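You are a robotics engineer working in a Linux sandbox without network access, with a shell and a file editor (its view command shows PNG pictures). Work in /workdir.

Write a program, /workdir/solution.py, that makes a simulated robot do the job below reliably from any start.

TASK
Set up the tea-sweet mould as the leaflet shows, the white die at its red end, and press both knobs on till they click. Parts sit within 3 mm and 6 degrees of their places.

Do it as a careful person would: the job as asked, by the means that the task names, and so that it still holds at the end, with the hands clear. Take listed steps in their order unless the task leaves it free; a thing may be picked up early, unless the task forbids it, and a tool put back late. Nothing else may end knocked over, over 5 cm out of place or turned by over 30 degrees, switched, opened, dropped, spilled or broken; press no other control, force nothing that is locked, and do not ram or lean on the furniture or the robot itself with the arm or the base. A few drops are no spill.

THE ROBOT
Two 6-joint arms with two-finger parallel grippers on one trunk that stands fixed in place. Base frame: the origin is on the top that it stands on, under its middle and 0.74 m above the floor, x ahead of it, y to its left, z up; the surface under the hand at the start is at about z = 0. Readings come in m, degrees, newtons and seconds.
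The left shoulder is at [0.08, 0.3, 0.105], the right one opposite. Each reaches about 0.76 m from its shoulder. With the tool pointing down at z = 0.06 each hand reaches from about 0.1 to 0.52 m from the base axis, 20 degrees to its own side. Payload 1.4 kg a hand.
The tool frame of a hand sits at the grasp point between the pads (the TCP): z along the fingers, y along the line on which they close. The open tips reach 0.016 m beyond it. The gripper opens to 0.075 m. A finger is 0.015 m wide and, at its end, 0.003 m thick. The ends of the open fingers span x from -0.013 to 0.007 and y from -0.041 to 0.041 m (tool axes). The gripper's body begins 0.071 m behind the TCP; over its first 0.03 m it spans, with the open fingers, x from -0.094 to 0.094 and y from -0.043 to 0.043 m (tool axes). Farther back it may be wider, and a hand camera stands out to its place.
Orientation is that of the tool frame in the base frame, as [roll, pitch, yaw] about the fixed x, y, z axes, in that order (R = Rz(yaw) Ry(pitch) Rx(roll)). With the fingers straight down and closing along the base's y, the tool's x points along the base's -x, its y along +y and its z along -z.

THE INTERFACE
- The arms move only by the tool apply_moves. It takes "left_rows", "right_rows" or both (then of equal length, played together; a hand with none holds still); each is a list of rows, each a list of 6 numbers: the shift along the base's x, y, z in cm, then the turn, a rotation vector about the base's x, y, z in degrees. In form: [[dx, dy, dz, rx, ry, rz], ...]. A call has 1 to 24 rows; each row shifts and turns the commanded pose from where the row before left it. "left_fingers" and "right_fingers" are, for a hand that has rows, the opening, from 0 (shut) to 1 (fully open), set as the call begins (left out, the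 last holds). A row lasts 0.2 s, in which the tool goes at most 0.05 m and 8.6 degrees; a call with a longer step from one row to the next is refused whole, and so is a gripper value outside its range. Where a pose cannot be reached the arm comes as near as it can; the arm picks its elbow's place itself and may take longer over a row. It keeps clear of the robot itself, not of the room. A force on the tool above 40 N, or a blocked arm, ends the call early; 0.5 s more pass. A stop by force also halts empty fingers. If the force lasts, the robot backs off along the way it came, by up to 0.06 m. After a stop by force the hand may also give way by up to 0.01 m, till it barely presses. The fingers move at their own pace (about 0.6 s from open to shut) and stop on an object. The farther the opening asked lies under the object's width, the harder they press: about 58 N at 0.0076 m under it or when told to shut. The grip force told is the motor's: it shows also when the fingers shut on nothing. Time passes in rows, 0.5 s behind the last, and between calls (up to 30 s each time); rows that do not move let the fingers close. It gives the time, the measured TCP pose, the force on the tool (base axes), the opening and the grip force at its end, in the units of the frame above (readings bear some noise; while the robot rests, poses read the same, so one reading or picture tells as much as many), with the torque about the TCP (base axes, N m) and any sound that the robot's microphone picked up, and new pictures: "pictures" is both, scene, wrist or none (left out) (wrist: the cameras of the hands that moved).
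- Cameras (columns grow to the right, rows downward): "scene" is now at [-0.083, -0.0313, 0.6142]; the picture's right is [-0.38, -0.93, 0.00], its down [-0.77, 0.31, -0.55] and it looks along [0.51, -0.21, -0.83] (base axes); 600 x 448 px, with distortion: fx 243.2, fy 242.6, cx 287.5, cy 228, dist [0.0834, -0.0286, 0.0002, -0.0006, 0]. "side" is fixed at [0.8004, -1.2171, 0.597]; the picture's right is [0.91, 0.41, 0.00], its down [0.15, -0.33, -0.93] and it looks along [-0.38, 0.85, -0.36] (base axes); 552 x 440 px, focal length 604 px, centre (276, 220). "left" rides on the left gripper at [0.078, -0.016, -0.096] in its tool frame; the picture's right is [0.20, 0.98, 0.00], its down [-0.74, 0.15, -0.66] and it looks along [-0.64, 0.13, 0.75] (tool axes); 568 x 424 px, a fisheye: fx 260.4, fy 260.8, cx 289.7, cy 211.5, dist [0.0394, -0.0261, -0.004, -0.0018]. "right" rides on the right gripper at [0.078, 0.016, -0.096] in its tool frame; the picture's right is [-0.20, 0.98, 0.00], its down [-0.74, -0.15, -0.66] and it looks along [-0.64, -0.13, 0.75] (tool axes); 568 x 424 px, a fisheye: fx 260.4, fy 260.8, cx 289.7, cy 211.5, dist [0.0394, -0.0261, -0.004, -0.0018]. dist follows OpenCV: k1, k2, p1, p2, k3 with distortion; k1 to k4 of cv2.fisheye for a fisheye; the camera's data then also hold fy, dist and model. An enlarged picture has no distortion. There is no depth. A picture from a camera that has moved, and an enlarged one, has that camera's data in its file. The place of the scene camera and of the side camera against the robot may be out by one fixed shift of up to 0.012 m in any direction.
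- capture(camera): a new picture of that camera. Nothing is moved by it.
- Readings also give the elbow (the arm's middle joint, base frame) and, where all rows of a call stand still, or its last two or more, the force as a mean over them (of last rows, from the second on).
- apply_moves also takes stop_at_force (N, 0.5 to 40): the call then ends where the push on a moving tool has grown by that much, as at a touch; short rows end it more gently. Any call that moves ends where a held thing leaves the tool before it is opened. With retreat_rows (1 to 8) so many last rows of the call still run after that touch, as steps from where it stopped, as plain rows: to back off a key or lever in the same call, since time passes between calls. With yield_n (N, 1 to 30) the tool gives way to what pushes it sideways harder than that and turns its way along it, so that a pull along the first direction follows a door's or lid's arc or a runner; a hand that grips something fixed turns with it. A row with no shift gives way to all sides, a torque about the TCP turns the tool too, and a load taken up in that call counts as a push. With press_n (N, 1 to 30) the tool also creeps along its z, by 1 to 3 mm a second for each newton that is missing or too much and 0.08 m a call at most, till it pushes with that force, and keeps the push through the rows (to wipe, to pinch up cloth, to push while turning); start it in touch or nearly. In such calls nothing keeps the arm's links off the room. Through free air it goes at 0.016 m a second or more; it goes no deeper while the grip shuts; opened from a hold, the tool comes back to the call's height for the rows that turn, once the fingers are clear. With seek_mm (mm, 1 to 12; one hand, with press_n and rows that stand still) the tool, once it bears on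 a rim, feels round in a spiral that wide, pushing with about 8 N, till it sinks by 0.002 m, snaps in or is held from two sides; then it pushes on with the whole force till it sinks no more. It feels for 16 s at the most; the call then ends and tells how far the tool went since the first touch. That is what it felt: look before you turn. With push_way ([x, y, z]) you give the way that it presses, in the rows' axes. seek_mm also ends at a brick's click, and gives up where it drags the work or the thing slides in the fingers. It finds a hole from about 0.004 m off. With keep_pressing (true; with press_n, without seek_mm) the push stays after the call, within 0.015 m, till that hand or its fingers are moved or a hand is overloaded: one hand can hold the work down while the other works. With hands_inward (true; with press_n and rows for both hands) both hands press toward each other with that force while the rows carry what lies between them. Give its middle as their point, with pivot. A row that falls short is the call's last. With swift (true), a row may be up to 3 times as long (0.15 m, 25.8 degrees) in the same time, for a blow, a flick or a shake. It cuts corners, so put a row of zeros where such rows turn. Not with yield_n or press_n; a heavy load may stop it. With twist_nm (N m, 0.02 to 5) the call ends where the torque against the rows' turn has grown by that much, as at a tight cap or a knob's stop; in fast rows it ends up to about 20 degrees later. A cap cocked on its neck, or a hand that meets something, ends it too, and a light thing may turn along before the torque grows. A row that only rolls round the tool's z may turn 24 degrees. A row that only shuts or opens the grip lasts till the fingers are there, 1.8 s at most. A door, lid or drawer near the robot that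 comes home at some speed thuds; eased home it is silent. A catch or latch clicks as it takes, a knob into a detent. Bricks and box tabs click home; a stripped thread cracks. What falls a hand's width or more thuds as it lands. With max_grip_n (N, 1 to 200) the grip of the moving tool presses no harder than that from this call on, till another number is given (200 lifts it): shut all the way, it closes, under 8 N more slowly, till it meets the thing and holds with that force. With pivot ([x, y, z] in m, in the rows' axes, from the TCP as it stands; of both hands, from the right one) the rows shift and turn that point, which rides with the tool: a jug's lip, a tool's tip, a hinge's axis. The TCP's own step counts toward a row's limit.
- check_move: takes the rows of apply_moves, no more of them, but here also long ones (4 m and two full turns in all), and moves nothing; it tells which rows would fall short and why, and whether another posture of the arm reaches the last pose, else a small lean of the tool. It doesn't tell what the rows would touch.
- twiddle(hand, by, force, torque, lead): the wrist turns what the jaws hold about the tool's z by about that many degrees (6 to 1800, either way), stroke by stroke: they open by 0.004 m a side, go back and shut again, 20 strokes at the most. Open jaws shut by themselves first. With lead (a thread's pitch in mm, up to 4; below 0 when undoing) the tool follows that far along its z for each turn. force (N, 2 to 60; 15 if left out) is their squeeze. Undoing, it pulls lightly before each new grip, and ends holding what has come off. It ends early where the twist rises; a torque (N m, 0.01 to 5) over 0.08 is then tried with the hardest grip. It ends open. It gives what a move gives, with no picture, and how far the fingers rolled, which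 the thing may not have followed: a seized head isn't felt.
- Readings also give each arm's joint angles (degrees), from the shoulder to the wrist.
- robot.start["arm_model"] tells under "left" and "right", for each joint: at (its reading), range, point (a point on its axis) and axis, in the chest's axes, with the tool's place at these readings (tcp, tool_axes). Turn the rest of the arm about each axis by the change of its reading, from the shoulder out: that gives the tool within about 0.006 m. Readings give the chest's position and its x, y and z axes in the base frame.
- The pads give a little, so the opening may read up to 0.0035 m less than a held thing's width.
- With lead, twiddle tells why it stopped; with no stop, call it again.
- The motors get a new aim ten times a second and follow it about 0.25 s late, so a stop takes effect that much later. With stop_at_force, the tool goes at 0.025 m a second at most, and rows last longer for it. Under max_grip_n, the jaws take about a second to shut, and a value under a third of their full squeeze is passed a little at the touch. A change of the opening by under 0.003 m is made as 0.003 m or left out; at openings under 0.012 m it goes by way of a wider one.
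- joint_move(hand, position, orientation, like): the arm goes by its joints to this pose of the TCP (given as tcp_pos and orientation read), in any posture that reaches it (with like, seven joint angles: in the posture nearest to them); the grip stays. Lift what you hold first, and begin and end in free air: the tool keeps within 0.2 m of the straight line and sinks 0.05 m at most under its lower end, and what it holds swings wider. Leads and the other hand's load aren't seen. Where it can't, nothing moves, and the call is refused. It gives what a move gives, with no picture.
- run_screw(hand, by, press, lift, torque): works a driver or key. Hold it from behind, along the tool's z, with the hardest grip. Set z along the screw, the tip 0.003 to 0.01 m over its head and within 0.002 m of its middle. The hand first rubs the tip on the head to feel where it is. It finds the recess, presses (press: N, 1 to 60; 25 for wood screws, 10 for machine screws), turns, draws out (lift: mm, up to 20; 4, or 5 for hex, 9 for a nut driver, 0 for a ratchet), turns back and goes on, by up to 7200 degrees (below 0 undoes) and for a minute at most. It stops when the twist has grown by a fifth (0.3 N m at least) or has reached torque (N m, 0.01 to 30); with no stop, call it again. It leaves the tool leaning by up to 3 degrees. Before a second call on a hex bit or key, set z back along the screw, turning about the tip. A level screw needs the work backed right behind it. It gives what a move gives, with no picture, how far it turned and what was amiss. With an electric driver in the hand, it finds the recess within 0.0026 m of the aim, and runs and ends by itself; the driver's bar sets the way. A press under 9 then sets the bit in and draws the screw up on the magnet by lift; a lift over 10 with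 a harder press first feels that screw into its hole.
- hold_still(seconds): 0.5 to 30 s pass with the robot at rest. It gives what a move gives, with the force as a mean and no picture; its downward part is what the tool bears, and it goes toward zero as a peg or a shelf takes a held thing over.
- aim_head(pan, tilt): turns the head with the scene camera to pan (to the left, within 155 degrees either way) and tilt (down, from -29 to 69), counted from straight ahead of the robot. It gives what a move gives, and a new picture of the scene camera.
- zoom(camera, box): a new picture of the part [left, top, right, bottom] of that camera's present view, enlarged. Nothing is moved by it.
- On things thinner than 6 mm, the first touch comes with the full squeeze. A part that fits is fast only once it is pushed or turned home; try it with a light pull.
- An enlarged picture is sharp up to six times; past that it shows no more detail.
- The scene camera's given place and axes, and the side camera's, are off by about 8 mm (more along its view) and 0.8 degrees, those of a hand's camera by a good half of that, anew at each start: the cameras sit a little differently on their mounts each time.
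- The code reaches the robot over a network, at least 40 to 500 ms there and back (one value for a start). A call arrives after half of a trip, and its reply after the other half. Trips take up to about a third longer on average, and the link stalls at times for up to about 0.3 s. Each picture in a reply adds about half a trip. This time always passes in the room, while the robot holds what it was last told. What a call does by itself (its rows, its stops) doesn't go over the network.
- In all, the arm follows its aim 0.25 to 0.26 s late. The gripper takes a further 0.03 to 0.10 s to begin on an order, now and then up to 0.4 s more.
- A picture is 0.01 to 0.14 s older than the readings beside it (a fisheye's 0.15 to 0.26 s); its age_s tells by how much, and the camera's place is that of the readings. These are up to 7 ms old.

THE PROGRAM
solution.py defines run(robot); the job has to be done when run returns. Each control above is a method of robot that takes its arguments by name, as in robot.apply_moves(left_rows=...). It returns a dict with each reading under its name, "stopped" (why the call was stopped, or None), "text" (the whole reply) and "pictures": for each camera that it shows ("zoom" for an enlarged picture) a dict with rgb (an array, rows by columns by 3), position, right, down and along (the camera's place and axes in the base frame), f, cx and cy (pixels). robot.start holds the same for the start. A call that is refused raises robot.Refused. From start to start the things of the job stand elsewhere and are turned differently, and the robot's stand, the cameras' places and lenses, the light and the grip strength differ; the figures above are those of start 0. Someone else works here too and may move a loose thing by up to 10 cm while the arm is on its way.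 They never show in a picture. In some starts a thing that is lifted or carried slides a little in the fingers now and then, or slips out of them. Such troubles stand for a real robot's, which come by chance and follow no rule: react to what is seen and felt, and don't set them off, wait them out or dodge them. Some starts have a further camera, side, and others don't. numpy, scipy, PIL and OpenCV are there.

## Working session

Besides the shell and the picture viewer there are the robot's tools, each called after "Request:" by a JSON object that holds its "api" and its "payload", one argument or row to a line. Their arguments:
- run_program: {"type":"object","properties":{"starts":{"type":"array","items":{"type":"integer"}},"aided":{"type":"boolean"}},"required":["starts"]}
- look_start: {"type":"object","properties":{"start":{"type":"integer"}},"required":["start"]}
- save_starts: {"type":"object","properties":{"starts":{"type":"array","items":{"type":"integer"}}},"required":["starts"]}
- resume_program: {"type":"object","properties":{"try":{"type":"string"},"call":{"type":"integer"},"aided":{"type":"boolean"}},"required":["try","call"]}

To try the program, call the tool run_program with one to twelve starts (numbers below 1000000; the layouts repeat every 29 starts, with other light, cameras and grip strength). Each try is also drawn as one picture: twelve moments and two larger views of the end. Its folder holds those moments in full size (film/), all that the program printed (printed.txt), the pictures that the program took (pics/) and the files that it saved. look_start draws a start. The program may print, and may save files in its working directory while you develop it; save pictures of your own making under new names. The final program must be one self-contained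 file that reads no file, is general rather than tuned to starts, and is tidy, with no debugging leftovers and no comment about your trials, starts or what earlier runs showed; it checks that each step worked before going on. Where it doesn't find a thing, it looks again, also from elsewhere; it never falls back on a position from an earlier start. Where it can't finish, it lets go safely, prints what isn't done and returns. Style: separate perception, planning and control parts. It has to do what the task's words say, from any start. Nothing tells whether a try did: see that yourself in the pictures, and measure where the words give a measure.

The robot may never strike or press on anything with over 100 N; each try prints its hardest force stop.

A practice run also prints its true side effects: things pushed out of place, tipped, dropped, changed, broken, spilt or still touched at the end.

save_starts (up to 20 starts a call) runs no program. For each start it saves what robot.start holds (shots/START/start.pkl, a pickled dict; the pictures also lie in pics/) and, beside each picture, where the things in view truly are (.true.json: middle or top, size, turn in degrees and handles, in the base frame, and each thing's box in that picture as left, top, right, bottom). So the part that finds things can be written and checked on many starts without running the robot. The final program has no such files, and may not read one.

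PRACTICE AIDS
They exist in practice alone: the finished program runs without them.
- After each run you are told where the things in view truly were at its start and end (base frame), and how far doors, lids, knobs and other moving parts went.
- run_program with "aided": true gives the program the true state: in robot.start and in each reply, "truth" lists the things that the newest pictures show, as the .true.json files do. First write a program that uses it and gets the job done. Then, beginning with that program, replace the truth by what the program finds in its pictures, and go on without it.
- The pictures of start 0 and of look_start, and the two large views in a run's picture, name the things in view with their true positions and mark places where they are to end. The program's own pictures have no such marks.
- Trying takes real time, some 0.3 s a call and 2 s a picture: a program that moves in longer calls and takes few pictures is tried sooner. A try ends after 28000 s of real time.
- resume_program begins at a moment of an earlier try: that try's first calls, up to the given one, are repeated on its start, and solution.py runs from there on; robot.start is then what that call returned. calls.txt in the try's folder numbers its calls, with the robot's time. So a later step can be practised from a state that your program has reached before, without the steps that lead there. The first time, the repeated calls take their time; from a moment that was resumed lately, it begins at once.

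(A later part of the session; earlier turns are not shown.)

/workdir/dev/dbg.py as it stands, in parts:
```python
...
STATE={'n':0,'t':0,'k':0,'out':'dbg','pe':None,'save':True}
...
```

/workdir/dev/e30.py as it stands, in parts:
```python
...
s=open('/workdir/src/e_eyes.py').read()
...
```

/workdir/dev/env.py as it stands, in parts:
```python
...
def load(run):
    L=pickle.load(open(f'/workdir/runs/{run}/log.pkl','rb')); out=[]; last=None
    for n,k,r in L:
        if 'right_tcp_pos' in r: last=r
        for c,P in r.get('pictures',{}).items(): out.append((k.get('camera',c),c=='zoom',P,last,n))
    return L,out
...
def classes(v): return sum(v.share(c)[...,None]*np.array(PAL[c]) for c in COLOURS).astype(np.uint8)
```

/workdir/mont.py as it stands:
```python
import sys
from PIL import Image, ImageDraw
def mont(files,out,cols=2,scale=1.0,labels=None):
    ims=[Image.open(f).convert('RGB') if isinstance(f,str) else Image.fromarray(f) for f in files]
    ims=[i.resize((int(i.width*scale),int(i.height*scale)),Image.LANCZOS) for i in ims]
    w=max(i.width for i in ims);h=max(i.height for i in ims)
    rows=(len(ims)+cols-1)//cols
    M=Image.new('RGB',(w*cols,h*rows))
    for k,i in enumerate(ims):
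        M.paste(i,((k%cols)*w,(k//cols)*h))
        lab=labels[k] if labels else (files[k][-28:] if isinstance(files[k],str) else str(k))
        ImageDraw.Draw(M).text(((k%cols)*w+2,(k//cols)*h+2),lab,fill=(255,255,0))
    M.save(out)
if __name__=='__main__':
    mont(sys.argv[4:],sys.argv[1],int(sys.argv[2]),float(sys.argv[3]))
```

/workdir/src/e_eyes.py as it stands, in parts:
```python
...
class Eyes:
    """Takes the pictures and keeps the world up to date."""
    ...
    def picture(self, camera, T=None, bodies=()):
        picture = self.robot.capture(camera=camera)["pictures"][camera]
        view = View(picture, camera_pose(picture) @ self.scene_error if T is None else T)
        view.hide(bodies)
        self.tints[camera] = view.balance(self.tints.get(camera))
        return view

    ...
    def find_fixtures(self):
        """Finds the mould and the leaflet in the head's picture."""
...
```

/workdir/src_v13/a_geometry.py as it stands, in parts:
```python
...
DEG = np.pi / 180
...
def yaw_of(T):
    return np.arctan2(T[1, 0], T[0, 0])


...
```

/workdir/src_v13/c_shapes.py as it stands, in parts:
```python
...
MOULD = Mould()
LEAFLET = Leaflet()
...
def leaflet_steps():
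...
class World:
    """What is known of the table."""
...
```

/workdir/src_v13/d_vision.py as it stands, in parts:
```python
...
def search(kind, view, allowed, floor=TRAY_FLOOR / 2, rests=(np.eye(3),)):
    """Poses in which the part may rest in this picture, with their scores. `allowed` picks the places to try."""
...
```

Request:
{"api": "run_program", "payload": {
  "starts": [377,378,379,383,384,385,387,388,389,390,391,392]
}}

```text
start 377: the program ran to its end; ended at 794 s after 364 calls; force stops 0; side effects: none; picture: runs/049_start377/film.png
truly, at the start (base frame, m): sweet mould base middle [0.27, -0.15, 0.038], turned -94.0 degrees; rest stick middle [0.519, -0.445, 0.011], turned -50.0 degrees; rest stick middle [0.339, -0.449, 0.018], turned 2.0 degrees; white flower die middle [0.337, 0.134, 0.027], turned -91.0 degrees; yellow flower die middle [0.276, 0.199, 0.027], turned -91.0 degrees; green flower die middle [0.467, 0.05, 0.02], turned -44.0 degrees; pink flower die middle [0.275, 0.135, 0.027], turned -91.0 degrees; blue flower die middle [0.4, 0.197, 0.027], turned -91.0 degrees; black flower die middle [0.338, 0.198, 0.027], turned -91.0 degrees; six-hole board middle [0.37, -0.143, 0.01], turned -90.0 degrees; wooden knob middle [0.273, -0.42, 0.02], turned -88.0 degrees; wooden knob middle [0.275, -0.484, 0.02], turned -88.0 degrees; fittings tray middle [0.329, -0.449, 0.006], turned -88.0 degrees; die tray middle [0.337, 0.166, 0.006], turned -91.0 degrees
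truly, at the end (base frame, m): sweet mould base middle [0.27, -0.15, 0.038], turned -94.0 degrees; rest stick middle [0.261, -0.285, 0.033], turned 86.0 degrees; rest stick middle [0.279, -0.015, 0.033], turned 86.0 degrees; white flower die middle [0.277, -0.045, 0.036], turned -125.0 degrees; yellow flower die middle [0.275, -0.087, 0.036], turned -125.0 degrees; green flower die middle [0.272, -0.129, 0.036], turned -78.0 degrees; pink flower die middle [0.269, -0.171, 0.036], turned -95.0 degrees; blue flower die middle [0.266, -0.213, 0.036], turned -140.0 degrees; black flower die middle [0.263, -0.255, 0.036], turned -79.0 degrees; six-hole board middle [0.271, -0.15, 0.054], turned -94.0 degrees; wooden knob middle [0.281, 0.01, 0.078], turned 29.0 degrees; wooden knob middle [0.26, -0.309, 0.078], turned -46.0 degrees; fittings tray middle [0.329, -0.449, 0.006], turned -88.0 degrees
truly, parts that move: brown mailer right front ear turns from 90 (shut) to 0 (open) degrees: -0 at the start, -0 to -0 on the way, -0 at the end; brown mailer front wall turns from 90 (shut) to 0 (open) degrees: 0 at the start, 0 to 0 on the way, 0 at the end; brown mailer left front ear turns from 90 (shut) to 0 (open) degrees: -0 at the start, -0 to -0 on the way, -0 at the end
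The mould is set up.

start 378: the program ran to its end; ended at 882 s after 381 calls; force stops 0; side effects: none; picture: runs/049_start378/film.png
truly, at the start (base frame, m): sweet mould base middle [0.293, -0.14, 0.038], turned -89.0 degrees; rest stick middle [0.452, -0.306, 0.011], turned 180.0 degrees; rest stick middle [0.318, -0.448, 0.018], turned 11.0 degrees; white flower die middle [0.334, 0.135, 0.027], turned -96.0 degrees; yellow flower die middle [0.279, 0.205, 0.027], turned -96.0 degrees; green flower die middle [0.486, 0.104, 0.02], turned -49.0 degrees; pink flower die middle [0.272, 0.142, 0.027], turned -96.0 degrees; blue flower die middle [0.589, 0.141, 0.02], turned 63.0 degrees; black flower die middle [0.341, 0.199, 0.027], turned -96.0 degrees; six-hole board middle [0.39, -0.14, 0.01], turned -90.0 degrees; wooden knob middle [0.248, -0.429, 0.02], turned -79.0 degrees; wooden knob middle [0.261, -0.492, 0.02], turned -79.0 degrees; die tray middle [0.337, 0.167, 0.006], turned -96.0 degrees; fittings tray middle [0.308, -0.45, 0.006], turned -79.0 degrees; tea-sweet mould leaflet middle [0.6, -0.175, 0.133], turned -97.0 degrees
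truly, at the end (base frame, m): sweet mould base middle [0.293, -0.14, 0.038], turned -89.0 degrees; rest stick middle [0.292, -0.006, 0.033], turned 91.0 degrees; rest stick middle [0.295, -0.276, 0.033], turned 91.0 degrees; white flower die middle [0.291, -0.035, 0.036], turned -126.0 degrees; yellow flower die middle [0.292, -0.077, 0.036], turned -141.0 degrees; green flower die middle [0.294, -0.12, 0.036], turned -78.0 degrees; pink flower die middle [0.294, -0.162, 0.036], turned -95.0 degrees; blue flower die middle [0.294, -0.203, 0.036], turned 19.0 degrees; black flower die middle [0.294, -0.246, 0.036], turned -139.0 degrees; six-hole board middle [0.293, -0.141, 0.054], turned -89.0 degrees; wooden knob middle [0.291, 0.02, 0.078], turned 42.0 degrees; wooden knob middle [0.295, -0.3, 0.078], turned -33.0 degrees; fittings tray middle [0.308, -0.45, 0.006], turned -79.0 degrees; die tray middle [0.337, 0.167, 0.006], turned -96.0 degrees
The mould is set up.

start 379: the program ran to its end; ended at 948 s after 371 calls; force stops 0; side effects: none; picture: runs/049_start379/film.png
truly, at the start (base frame, m): sweet mould base middle [0.271, -0.15, 0.038], turned -94.0 degrees; rest stick middle [0.502, -0.469, 0.011], turned 136.0 degrees; rest stick middle [0.314, -0.449, 0.018], turned 4.0 degrees; white flower die middle [0.329, 0.136, 0.027], turned -86.0 degrees; yellow flower die middle [0.263, 0.195, 0.027], turned -86.0 degrees; green flower die middle [0.445, 0.07, 0.02], turned -103.0 degrees; pink flower die middle [0.267, 0.131, 0.027], turned -86.0 degrees; blue flower die middle [0.481, 0.151, 0.02], turned 172.0 degrees; black flower die middle [0.324, 0.2, 0.027], turned -86.0 degrees; six-hole board middle [0.406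, -0.147, 0.01], turned -90.0 degrees; wooden knob middle [0.248, -0.421, 0.02], turned -86.0 degrees; wooden knob middle [0.252, -0.485, 0.02], turned -86.0 degrees; fittings tray middle [0.304, -0.45, 0.006], turned -86.0 degrees; die tray middle [0.327, 0.168, 0.006], turned -86.0 degrees; platter lid middle [0.59, -0.43, -0.15], turned -90.0 degrees
truly, at the end (base frame, m): sweet mould base middle [0.271, -0.15, 0.038], turned -94.0 degrees; rest stick middle [0.26, -0.285, 0.033], turned -94.0 degrees; rest stick middle [0.281, -0.015, 0.033], turned 85.0 degrees; white flower die middle [0.279, -0.045, 0.036], turned -135.0 degrees; yellow flower die middle [0.276, -0.087, 0.036], turned -135.0 degrees; green flower die middle [0.273, -0.129, 0.036], turned 178.0 degrees; pink flower die middle [0.269, -0.171, 0.036], turned -90.0 degrees; blue flower die middle [0.266, -0.213, 0.036], turned 153.0 degrees; black flower die middle [0.263, -0.255, 0.036], turned -76.0 degrees; six-hole board middle [0.271, -0.151, 0.054], turned -94.0 degrees; wooden knob middle [0.283, 0.009, 0.078], turned 29.0 degrees; wooden knob middle [0.258, -0.31, 0.078], turned -46.0 degrees; fittings tray middle [0.304, -0.45, 0.006], turned -86.0 degrees; die tray middle [0.327, 0.168, 0.006], turned -86.0 degrees
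The mould is set up.

start 383: the program ran to its end; ended at 777 s after 352 calls; force stops 0; side effects: none; picture: runs/049_start383/film.png
truly, at the start (base frame, m): sweet mould base middle [0.279, -0.143, 0.038], turned -90.0 degrees; rest stick middle [0.41, -0.444, 0.018], turned -2.0 degrees; rest stick middle [0.355, -0.443, 0.018], turned -2.0 degrees; white flower die middle [0.33, 0.13, 0.027], turned -91.0 degrees; yellow flower die middle [0.268, 0.195, 0.027], turned -91.0 degrees; green flower die middle [0.392, 0.13, 0.027], turned -91.0 degrees; pink flower die middle [0.18, 0.049, 0.02], turned 10.0 degrees; blue flower die middle [0.392, 0.194, 0.027], turned -91.0 degrees; black flower die middle [0.33, 0.194, 0.027], turned -91.0 degrees; six-hole board middle [0.412, -0.137, 0.01], turned -83.0 degrees; wooden knob middle [0.278, -0.381, 0.02], turned -26.0 degrees; wooden knob middle [0.289, -0.473, 0.02], turned -92.0 degrees; die tray middle [0.33, 0.162, 0.006], turned -91.0 degrees; fittings tray middle [0.345, -0.442, 0.006], turned -92.0 degrees; tea-sweet mould leaflet middle [0.582, -0.134, 0.133], turned -89.0 degrees; short end board middle [0.305, -0.275, -0.318], turned -90.0 degrees
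truly, at the end (base frame, m): sweet mould base middle [0.279, -0.143, 0.038], turned -90.0 degrees; rest stick middle [0.279, -0.278, 0.033], turned 90.0 degrees; rest stick middle [0.279, -0.007, 0.033], turned 90.0 degrees; white flower die middle [0.279, -0.037, 0.036], turned -134.0 degrees; yellow flower die middle [0.28, -0.079, 0.036], turned -135.0 degrees; green flower die middle [0.28, -0.121, 0.036], turned -105.0 degrees; pink flower die middle [0.279, -0.163, 0.036], turned 10.0 degrees; blue flower die middle [0.28, -0.206, 0.036], turned -136.0 degrees; black flower die middle [0.28, -0.248, 0.036], turned -76.0 degrees; six-hole board middle [0.279, -0.143, 0.054], turned -90.0 degrees; wooden knob middle [0.279, 0.017, 0.078], turned 80.0 degrees; wooden knob middle [0.279, -0.303, 0.078], turned -61.0 degrees; fittings tray middle [0.344, -0.443, 0.006], turned -91.0 degrees; die tray middle [0.33, 0.162, 0.006], turned -91.0 degrees
truly, parts that move: brown mailer right inner wall turns from 90 (shut) to 0 (open) degrees: 0 at the start, 0 to 0 on the way, 0 at the end; brown mailer right outer wall turns from 90 (shut) to 0 (open) degrees: -0 at the start, -0 to -0 on the way, -0 at the end; brown mailer front wall turns from 90 (shut) to 0 (open) degrees: 0 at the start, 0 to 0 on the way, 0 at the end; brown mailer right front ear turns from 90 (shut) to 0 (open) degrees: -0 at the start, -0 to -0 on the way, -0 at the end
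The mould is set up.

start 384: the program ran to its end; ended at 829 s after 380 calls; force stops 0; side effects: none; picture: runs/049_start384/film.png
truly, at the start (base frame, m): sweet mould base middle [0.278, -0.127, 0.038], turned -83.0 degrees; rest stick middle [0.526, -0.439, 0.011], turned 146.0 degrees; rest stick middle [0.338, -0.448, 0.018], turned -5.0 degrees; white flower die middle [0.34, 0.128, 0.027], turned -90.0 degrees; yellow flower die middle [0.278, 0.192, 0.027], turned -90.0 degrees; green flower die middle [0.448, -0.007, 0.02], turned -82.0 degrees; pink flower die middle [0.278, 0.128, 0.027], turned -90.0 degrees; blue flower die middle [0.518, 0.106, 0.02], turned -122.0 degrees; black flower die middle [0.34, 0.192, 0.027], turned -90.0 degrees; six-hole board middle [0.39, -0.14, 0.01], turned -90.0 degrees; wooden knob middle [0.276, -0.411, 0.02], turned -95.0 degrees; wooden knob middle [0.271, -0.475, 0.02], turned -95.0 degrees; fittings tray middle [0.328, -0.448, 0.006], turned -95.0 degrees; die tray middle [0.34, 0.16, 0.006], turned -90.0 degrees; platter lid middle [0.59, -0.43, -0.15], turned -90.0 degrees
truly, at the end (base frame, m): sweet mould base middle [0.278, -0.127, 0.038], turned -83.0 degrees; rest stick middle [0.295, -0.261, 0.033], turned -83.0 degrees; rest stick middle [0.262, 0.007, 0.033], turned 97.0 degrees; white flower die middle [0.265, -0.023, 0.036], turned -113.0 degrees; yellow flower die middle [0.27, -0.065, 0.036], turned -143.0 degrees; green flower die middle [0.276, -0.106, 0.036], turned -16.0 degrees; pink flower die middle [0.281, -0.148, 0.036], turned -83.0 degrees; blue flower die middle [0.287, -0.19, 0.036], turned -145.0 degrees; black flower die middle [0.292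, -0.232, 0.036], turned -68.0 degrees; six-hole board middle [0.278, -0.127, 0.054], turned -83.0 degrees; wooden knob middle [0.259, 0.032, 0.078], turned -27.0 degrees; wooden knob middle [0.298, -0.286, 0.078], turned -42.0 degrees; fittings tray middle [0.328, -0.448, 0.006], turned -95.0 degrees
The mould is set up.

start 385: the program ran to its end; ended at 819 s after 380 calls; force stops 0; side effects: none; picture: runs/049_start385/film.png
truly, at the start (base frame, m): sweet mould base middle [0.283, -0.201, 0.038], turned -86.0 degrees; rest stick middle [0.5, -0.548, 0.011], turned -170.0 degrees; rest stick middle [0.35, -0.49, 0.018], turned 0.0 degrees; white flower die middle [0.324, 0.074, 0.027], turned -89.0 degrees; yellow flower die middle [0.261, 0.137, 0.027], turned -89.0 degrees; green flower die middle [0.591, 0.068, 0.02], turned -34.0 degrees; pink flower die middle [0.262, 0.073, 0.027], turned -89.0 degrees; blue flower die middle [0.385, 0.14, 0.027], turned -89.0 degrees; black flower die middle [0.323, 0.138, 0.027], turned -89.0 degrees; six-hole board middle [0.404, -0.171, 0.01], turned -87.0 degrees; wooden knob middle [0.132, -0.396, 0.013], turned -55.0 degrees; wooden knob middle [0.285, -0.522, 0.02], turned -90.0 degrees; fittings tray middle [0.34, -0.49, 0.006], turned -90.0 degrees; die tray middle [0.324, 0.106, 0.006], turned -89.0 degrees
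truly, at the end (base frame, m): sweet mould base middle [0.283, -0.201, 0.038], turned -86.0 degrees; rest stick middle [0.292, -0.336, 0.033], turned -86.0 degrees; rest stick middle [0.274, -0.066, 0.033], turned 94.0 degrees; white flower die middle [0.276, -0.096, 0.036], turned -115.0 degrees; yellow flower die middle [0.279, -0.138, 0.036], turned -70.0 degrees; green flower die middle [0.282, -0.18, 0.036], turned -45.0 degrees; pink flower die middle [0.286, -0.222, 0.036], turned -144.0 degrees; blue flower die middle [0.289, -0.264, 0.036], turned -72.0 degrees; black flower die middle [0.291, -0.305, 0.036], turned 140.0 degrees; six-hole board middle [0.283, -0.201, 0.054], turned -86.0 degrees; wooden knob middle [0.295, -0.36, 0.078], turned -81.0 degrees; wooden knob middle [0.272, -0.041, 0.078], turned 4.0 degrees; fittings tray middle [0.34, -0.49, 0.006], turned -90.0 degrees
The mould is set up.

start 387: the program ran to its end; ended at 847 s after 372 calls; force stops 0; side effects: none; picture: runs/049_start387/film.png
truly, at the start (base frame, m): sweet mould base middle [0.272, -0.134, 0.038], turned -94.0 degrees; rest stick middle [0.493, -0.438, 0.011], turned 155.0 degrees; rest stick middle [0.334, -0.448, 0.018], turned 8.0 degrees; white flower die middle [0.34, 0.128, 0.027], turned -90.0 degrees; yellow flower die middle [0.278, 0.192, 0.027], turned -90.0 degrees; green flower die middle [0.51, 0.136, 0.02], turned -130.0 degrees; pink flower die middle [0.278, 0.128, 0.027], turned -90.0 degrees; blue flower die middle [0.49, 0.203, 0.02], turned -1.0 degrees; black flower die middle [0.34, 0.192, 0.027], turned -90.0 degrees; six-hole board middle [0.394, -0.129, 0.01], turned -92.0 degrees; wooden knob middle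 [0.176, -0.333, 0.013], turned -14.0 degrees; wooden knob middle [0.274, -0.489, 0.02], turned -82.0 degrees; die tray middle [0.34, 0.16, 0.006], turned -90.0 degrees; fittings tray middle [0.324, -0.449, 0.006], turned -82.0 degrees; tea-sweet mould leaflet middle [0.596, -0.139, 0.133], turned -98.0 degrees
truly, at the end (base frame, m): sweet mould base middle [0.272, -0.134, 0.038], turned -94.0 degrees; rest stick middle [0.263, -0.269, 0.033], turned -94.0 degrees; rest stick middle [0.279, 0.001, 0.033], turned 86.0 degrees; white flower die middle [0.279, -0.029, 0.036], turned -123.0 degrees; yellow flower die middle [0.276, -0.071, 0.036], turned -140.0 degrees; green flower die middle [0.274, -0.113, 0.036], turned -164.0 degrees; pink flower die middle [0.271, -0.154, 0.036], turned -109.0 degrees; blue flower die middle [0.269, -0.197, 0.036], turned -35.0 degrees; black flower die middle [0.266, -0.238, 0.036], turned -168.0 degrees; six-hole board middle [0.272, -0.134, 0.054], turned -94.0 degrees; wooden knob middle [0.282, 0.026, 0.078], turned -137.0 degrees; wooden knob middle [0.262, -0.293, 0.078], turned -40.0 degrees; fittings tray middle [0.324, -0.449, 0.006], turned -82.0 degrees; die tray middle [0.34, 0.16, 0.006], turned -90.0 degrees
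The mould is set up.

start 388: the program ran to its end; ended at 863 s after 394 calls; force stops 0; side effects: none; picture: runs/049_start388/film.png
truly, at the start (base frame, m): sweet mould base middle [0.297, -0.135, 0.038], turned -92.0 degrees; rest stick middle [0.546, -0.421, 0.011], turned 106.0 degrees; rest stick middle [0.35, -0.44, 0.018], turned 0.0 degrees; white flower die middle [0.325, 0.133, 0.027], turned -93.0 degrees; yellow flower die middle [0.266, 0.199, 0.027], turned -93.0 degrees; green flower die middle [0.501, 0.139, 0.02], turned 176.0 degrees; pink flower die middle [0.263, 0.136, 0.027], turned -93.0 degrees; blue flower die middle [0.389, 0.194, 0.027], turned -93.0 degrees; black flower die middle [0.327, 0.197, 0.027], turned -93.0 degrees; six-hole board middle [0.416, -0.163, 0.01], turned -87.0 degrees; wooden knob middle [0.149, -0.334, 0.013], turned -87.0 degrees; wooden knob middle [0.285, -0.472, 0.02], turned -90.0 degrees; fittings tray middle [0.34, -0.44, 0.006], turned -90.0 degrees; die tray middle [0.326, 0.165, 0.006], turned -93.0 degrees
truly, at the end (base frame, m): sweet mould base middle [0.297, -0.134, 0.038], turned -93.0 degrees; rest stick middle [0.29, -0.269, 0.033], turned 88.0 degrees; rest stick middle [0.304, 0.001, 0.033], turned 87.0 degrees; white flower die middle [0.302, -0.029, 0.036], turned -142.0 degrees; yellow flower die middle [0.3, -0.071, 0.036], turned -140.0 degrees; green flower die middle [0.298, -0.112, 0.036], turned 143.0 degrees; pink flower die middle [0.296, -0.155, 0.036], turned -95.0 degrees; blue flower die middle [0.295, -0.196, 0.036], turned -141.0 degrees; black flower die middle [0.293, -0.239, 0.036], turned -80.0 degrees; six-hole board middle [0.297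, -0.134, 0.054], turned -92.0 degrees; wooden knob middle [0.304, 0.026, 0.078], turned -90.0 degrees; wooden knob middle [0.29, -0.293, 0.078], turned -48.0 degrees; fittings tray middle [0.34, -0.44, 0.006], turned -90.0 degrees; die tray middle [0.326, 0.165, 0.006], turned -93.0 degrees
The mould is set up.

start 389: the program ran to its end; ended at 756 s after 357 calls; force stops 0; side effects: none; picture: runs/049_start389/film.png
truly, at the start (base frame, m): sweet mould base middle [0.285, -0.133, 0.038], turned -88.0 degrees; rest stick middle [0.402, -0.43, 0.018], turned 3.0 degrees; rest stick middle [0.347, -0.433, 0.018], turned 3.0 degrees; white flower die middle [0.34, 0.128, 0.027], turned -90.0 degrees; yellow flower die middle [0.278, 0.192, 0.027], turned -90.0 degrees; green flower die middle [0.438, 0.071, 0.02], turned -55.0 degrees; pink flower die middle [0.278, 0.128, 0.027], turned -90.0 degrees; blue flower die middle [0.519, 0.162, 0.02], turned 56.0 degrees; black flower die middle [0.34, 0.192, 0.027], turned -90.0 degrees; six-hole board middle [0.38, -0.144, 0.01], turned -92.0 degrees; wooden knob middle [0.253, -0.378, 0.02], turned 91.0 degrees; wooden knob middle [0.284, -0.468, 0.02], turned -87.0 degrees; die tray middle [0.34, 0.16, 0.006], turned -90.0 degrees; fittings tray middle [0.337, -0.433, 0.006], turned -87.0 degrees; tea-sweet mould leaflet middle [0.599, -0.116, 0.133], turned -92.0 degrees
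truly, at the end (base frame, m): sweet mould base middle [0.285, -0.133, 0.038], turned -88.0 degrees; rest stick middle [0.291, -0.268, 0.033], turned 93.0 degrees; rest stick middle [0.279, 0.001, 0.033], turned 92.0 degrees; white flower die middle [0.281, -0.029, 0.036], turned -118.0 degrees; yellow flower die middle [0.282, -0.07, 0.036], turned -117.0 degrees; green flower die middle [0.284, -0.113, 0.036], turned -113.0 degrees; pink flower die middle [0.286, -0.154, 0.036], turned -87.0 degrees; blue flower die middle [0.287, -0.197, 0.036], turned 29.0 degrees; black flower die middle [0.29, -0.239, 0.036], turned -73.0 degrees; six-hole board middle [0.285, -0.134, 0.054], turned -88.0 degrees; wooden knob middle [0.278, 0.027, 0.078], turned -146.0 degrees; wooden knob middle [0.292, -0.293, 0.078], turned -39.0 degrees; fittings tray middle [0.336, -0.433, 0.006], turned -87.0 degrees
The mould is set up.

start 390: the program ran to its end; ended at 83 s after 64 calls; force stops 0; side effects: none; picture: runs/049_start390/film.png
truly, at the start (base frame, m): sweet mould base middle [0.286, -0.14, 0.038], turned -91.0 degrees; rest stick middle [0.405, -0.44, 0.018], turned 0.0 degrees; rest stick middle [0.35, -0.44, 0.018], turned 0.0 degrees; white flower die middle [0.333, 0.129, 0.027], turned -102.0 degrees; yellow flower die middle [0.286, 0.204, 0.027], turned -102.0 degrees; green flower die middle [0.458, 0.091, 0.02], turned -175.0 degrees; pink flower die middle [0.273, 0.142, 0.027], turned -102.0 degrees; blue flower die middle [0.512, 0.245, 0.02], turned -13.0 degrees; black flower die middle [0.347, 0.191, 0.027], turned -102.0 degrees; six-hole board middle [0.398, -0.143, 0.01], turned -96.0 degrees; wooden knob middle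 [0.304, -0.378, 0.02], turned 78.0 degrees; wooden knob middle [0.285, -0.472, 0.02], turned -90.0 degrees; die tray middle [0.34, 0.16, 0.006], turned -102.0 degrees; fittings tray middle [0.34, -0.44, 0.006], turned -90.0 degrees; tea-sweet mould leaflet middle [0.606, -0.137, 0.133], turned -91.0 degrees; short end board middle [0.305, -0.275, -0.318], turned -90.0 degrees
truly, at the end (base frame, m): sweet mould base middle [0.286, -0.14, 0.038], turned -91.0 degrees; rest stick middle [0.405, -0.44, 0.018], turned 0.0 degrees; rest stick middle [0.35, -0.44, 0.018], turned 0.0 degrees; white flower die middle [0.333, 0.129, 0.027], turned -102.0 degrees; yellow flower die middle [0.286, 0.204, 0.027], turned -102.0 degrees; green flower die middle [0.458, 0.091, 0.02], turned -175.0 degrees; pink flower die middle [0.273, 0.142, 0.027], turned -102.0 degrees; blue flower die middle [0.512, 0.245, 0.02], turned -13.0 degrees; black flower die middle [0.347, 0.191, 0.027], turned -102.0 degrees; six-hole board middle [0.398, -0.143, 0.01], turned -96.0 degrees; wooden knob middle [0.304, -0.378, 0.02], turned 78.0 degrees; wooden knob middle [0.285, -0.472, 0.02], turned -90.0 degrees; fittings tray middle [0.34, -0.44, 0.006], turned -90.0 degrees
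Trouble: the mould and its leaflet are not in sight
Trouble: the mould and its leaflet are not in sight
Trouble: the mould and its leaflet are not in sight
Trouble: the mould and its leaflet are not in sight
Trouble: the mould and its leaflet are not in sight
Trouble: the mould and its leaflet are not in sight
Trouble: the mould and its leaflet are not in sight
Trouble: the mould and its leaflet are not in sight
Not done: rest stick at the red end, rest stick at the plain end, white die, yellow die, green die, pink die, blue die, black die, six-hole board, knob at the red end, knob at the plain end

start 391: the program ran to its end; ended at 809 s after 361 calls; force stops 0; side effects: none; picture: runs/049_start391/film.png
truly, at the start (base frame, m): sweet mould base middle [0.289, -0.132, 0.038], turned -93.0 degrees; rest stick middle [0.412, -0.439, 0.018], turned -6.0 degrees; rest stick middle [0.358, -0.433, 0.018], turned -6.0 degrees; white flower die middle [0.335, 0.132, 0.027], turned -88.0 degrees; yellow flower die middle [0.271, 0.193, 0.027], turned -88.0 degrees; green flower die middle [0.528, 0.121, 0.02], turned 91.0 degrees; pink flower die middle [0.273, 0.129, 0.027], turned -88.0 degrees; blue flower die middle [0.519, 0.214, 0.02], turned 81.0 degrees; black flower die middle [0.333, 0.196, 0.027], turned -88.0 degrees; six-hole board middle [0.416, -0.137, 0.01], turned -87.0 degrees; wooden knob middle [0.296, -0.394, 0.02], turned -96.0 degrees; wooden knob middle [0.289, -0.458, 0.02], turned -96.0 degrees; die tray middle [0.334, 0.164, 0.006], turned -88.0 degrees; fittings tray middle [0.348, -0.432, 0.006], turned -96.0 degrees; tea-sweet mould leaflet middle [0.596, -0.149, 0.133], turned -98.0 degrees; short end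 board middle [0.305, -0.275, -0.318], turned -90.0 degrees
truly, at the end (base frame, m): sweet mould base middle [0.289, -0.133, 0.038], turned -93.0 degrees; rest stick middle [0.281, -0.268, 0.033], turned 87.0 degrees; rest stick middle [0.297, 0.002, 0.033], turned 86.0 degrees; white flower die middle [0.294, -0.028, 0.036], turned -121.0 degrees; yellow flower die middle [0.293, -0.07, 0.036], turned -151.0 degrees; green flower die middle [0.289, -0.112, 0.036], turned 73.0 degrees; pink flower die middle [0.288, -0.154, 0.036], turned -92.0 degrees; blue flower die middle [0.286, -0.196, 0.036], turned 18.0 degrees; black flower die middle [0.283, -0.237, 0.036], turned -76.0 degrees; six-hole board middle [0.289, -0.133, 0.054], turned -93.0 degrees; wooden knob middle [0.298, 0.027, 0.078], turned -23.0 degrees; wooden knob middle [0.28, -0.292, 0.078], turned -69.0 degrees; fittings tray middle [0.348, -0.432, 0.006], turned -96.0 degrees; die tray middle [0.334, 0.164, 0.006], turned -88.0 degrees
truly, parts that move: brown mailer right inner wall turns from 90 (shut) to 0 (open) degrees: 0 at the start, 0 to 0 on the way, 0 at the end; brown mailer right outer wall turns from 90 (shut) to 0 (open) degrees: -0 at the start, -0 to -0 on the way, -0 at the end; brown mailer front wall turns from 90 (shut) to 0 (open) degrees: 0 at the start, 0 to 0 on the way, 0 at the end; brown mailer right front ear turns from 90 (shut) to 0 (open) degrees: -0 at the start, -0 to -0 on the way, -0 at the end
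The mould is set up.

start 392: the program ran to its end; ended at 841 s after 367 calls; force stops 0; side effects: none; picture: runs/049_start392/film.png
truly, at the start (base frame, m): sweet mould base middle [0.273, -0.135, 0.038], turned -89.0 degrees; rest stick middle [0.404, -0.425, 0.018], turned 2.0 degrees; rest stick middle [0.349, -0.427, 0.018], turned 2.0 degrees; white flower die middle [0.335, 0.132, 0.027], turned -89.0 degrees; yellow flower die middle [0.271, 0.195, 0.027], turned -89.0 degrees; green flower die middle [0.487, 0.142, 0.02], turned -34.0 degrees; pink flower die middle [0.273, 0.131, 0.027], turned -89.0 degrees; blue flower die middle [0.395, 0.197, 0.027], turned -89.0 degrees; black flower die middle [0.333, 0.196, 0.027], turned -89.0 degrees; six-hole board middle [0.419, -0.119, 0.01], turned -90.0 degrees; wooden knob middle [0.18, -0.236, 0.013], turned -129.0 degrees; wooden knob middle [0.285, -0.462, 0.02], turned -88.0 degrees; die tray middle [0.334, 0.164, 0.006], turned -89.0 degrees; fittings tray middle [0.339, -0.427, 0.006], turned -88.0 degrees; tea-sweet mould leaflet middle [0.621, -0.175, 0.133], turned -90.0 degrees
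truly, at the end (base frame, m): sweet mould base middle [0.273, -0.135, 0.038], turned -89.0 degrees; rest stick middle [0.274, -0.27, 0.033], turned 91.0 degrees; rest stick middle [0.27, 0.0, 0.033], turned 91.0 degrees; white flower die middle [0.271, -0.03, 0.036], turned -118.0 degrees; yellow flower die middle [0.271, -0.072, 0.036], turned -148.0 degrees; green flower die middle [0.273, -0.114, 0.036], turned -79.0 degrees; pink flower die middle [0.274, -0.156, 0.036], turned -79.0 degrees; blue flower die middle [0.274, -0.199, 0.036], turned -149.0 degrees; black flower die middle [0.275, -0.24, 0.036], turned -164.0 degrees; six-hole board middle [0.273, -0.136, 0.054], turned -89.0 degrees; wooden knob middle [0.27, 0.025, 0.078], turned -158.0 degrees; wooden knob middle [0.275, -0.295, 0.078], turned -42.0 degrees; fittings tray middle [0.339, -0.427, 0.006], turned -88.0 degrees; die tray middle [0.334, 0.164, 0.006], turned -89.0 degrees
truly, parts that move: brown mailer right inner wall turns from 90 (shut) to 0 (open) degrees: 0 at the start, 0 to 0 on the way, 0 at the end; brown mailer right outer wall turns from 90 (shut) to 0 (open) degrees: -0 at the start, -0 to -0 on the way, -0 at the end; brown mailer front wall turns from 90 (shut) to 0 (open) degrees: 0 at the start, 0 to 0 on the way, 0 at the end
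The mould is set up.
```

```bash
cd /workdir; ls runs/049_start390/pics | head -20; cat > dev/q33.py <<'E'
"""The first head pictures of a try through find_fixtures."""
exec(open('/workdir/dev/env.py').read())
import json,os
def meta(p): return {k:np.array(v) if isinstance(v,list) else v for k,v in json.load(open(p[:-3]+'json')).items()}
d='runs/'+sys.argv[1]
S=sorted([p for p in glob.glob(d+'/pics/*scene.png') if '/000_' not in p],key=lambda p:int(os.path.basename(p).split('_')[0]))
class R:
    def capture(s,camera): return {'pictures':{camera:dict(meta(s.p),rgb=cv2.imread(s.p)[...,::-1].copy())}}
r=R(); e=Eyes(r,World(leaflet_steps())); ims=[]
for p in S[1:6:2]:
    r.p=p; print(p); STATE['n']+=1
    print(' ->',e.find_fixtures(), e.tints)
    v=e.picture('scene'); print([(round(s,2),(T[:3,3]*1000).round(),round(yaw_of(T)/DEG)) for s,T in search(MOULD,v,e.on_table,0.)[:4]])
    print([(round(s,2),(T[:3,3]*1000).round(),round(yaw_of(T)/DEG)) for s,T in search(LEAFLET,v,e.on_table,0.)[:5]])
    ims.append(np.hstack([cv2.imread(p),classes(v)[...,::-1]]))
cv2.imwrite('v/m1.png',np.vstack(ims[:2]))
E
python dev/q33.py 049_start390
```

```text
000_left.json
000_left.png
000_right.json
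000_right.png
000_scene.json
000_scene.png
000_side.json
000_side.png
003_scene.json
003_scene.png
004_scene.json
004_scene.png
005_scene.json
005_scene.png
006_scene.json
006_scene.png
007_scene.json
007_scene.png
008_scene.json
008_scene.png
runs/049_start390/pics/004_scene.png
[1 0s] leaflet: []
 -> False {'scene': array([-0.  , -0.  ,  5.56], dtype=float32)}
[]
[]
runs/049_start390/pics/006_scene.png
[2 0s] leaflet: []
 -> False {'scene': array([-0.  , -0.  ,  5.56], dtype=float32)}
[]
[]
runs/049_start390/pics/008_scene.png
[3 0s] leaflet: []
 -> False {'scene': array([-0.  , -0.  ,  5.56], dtype=float32)}
[]
[]
```

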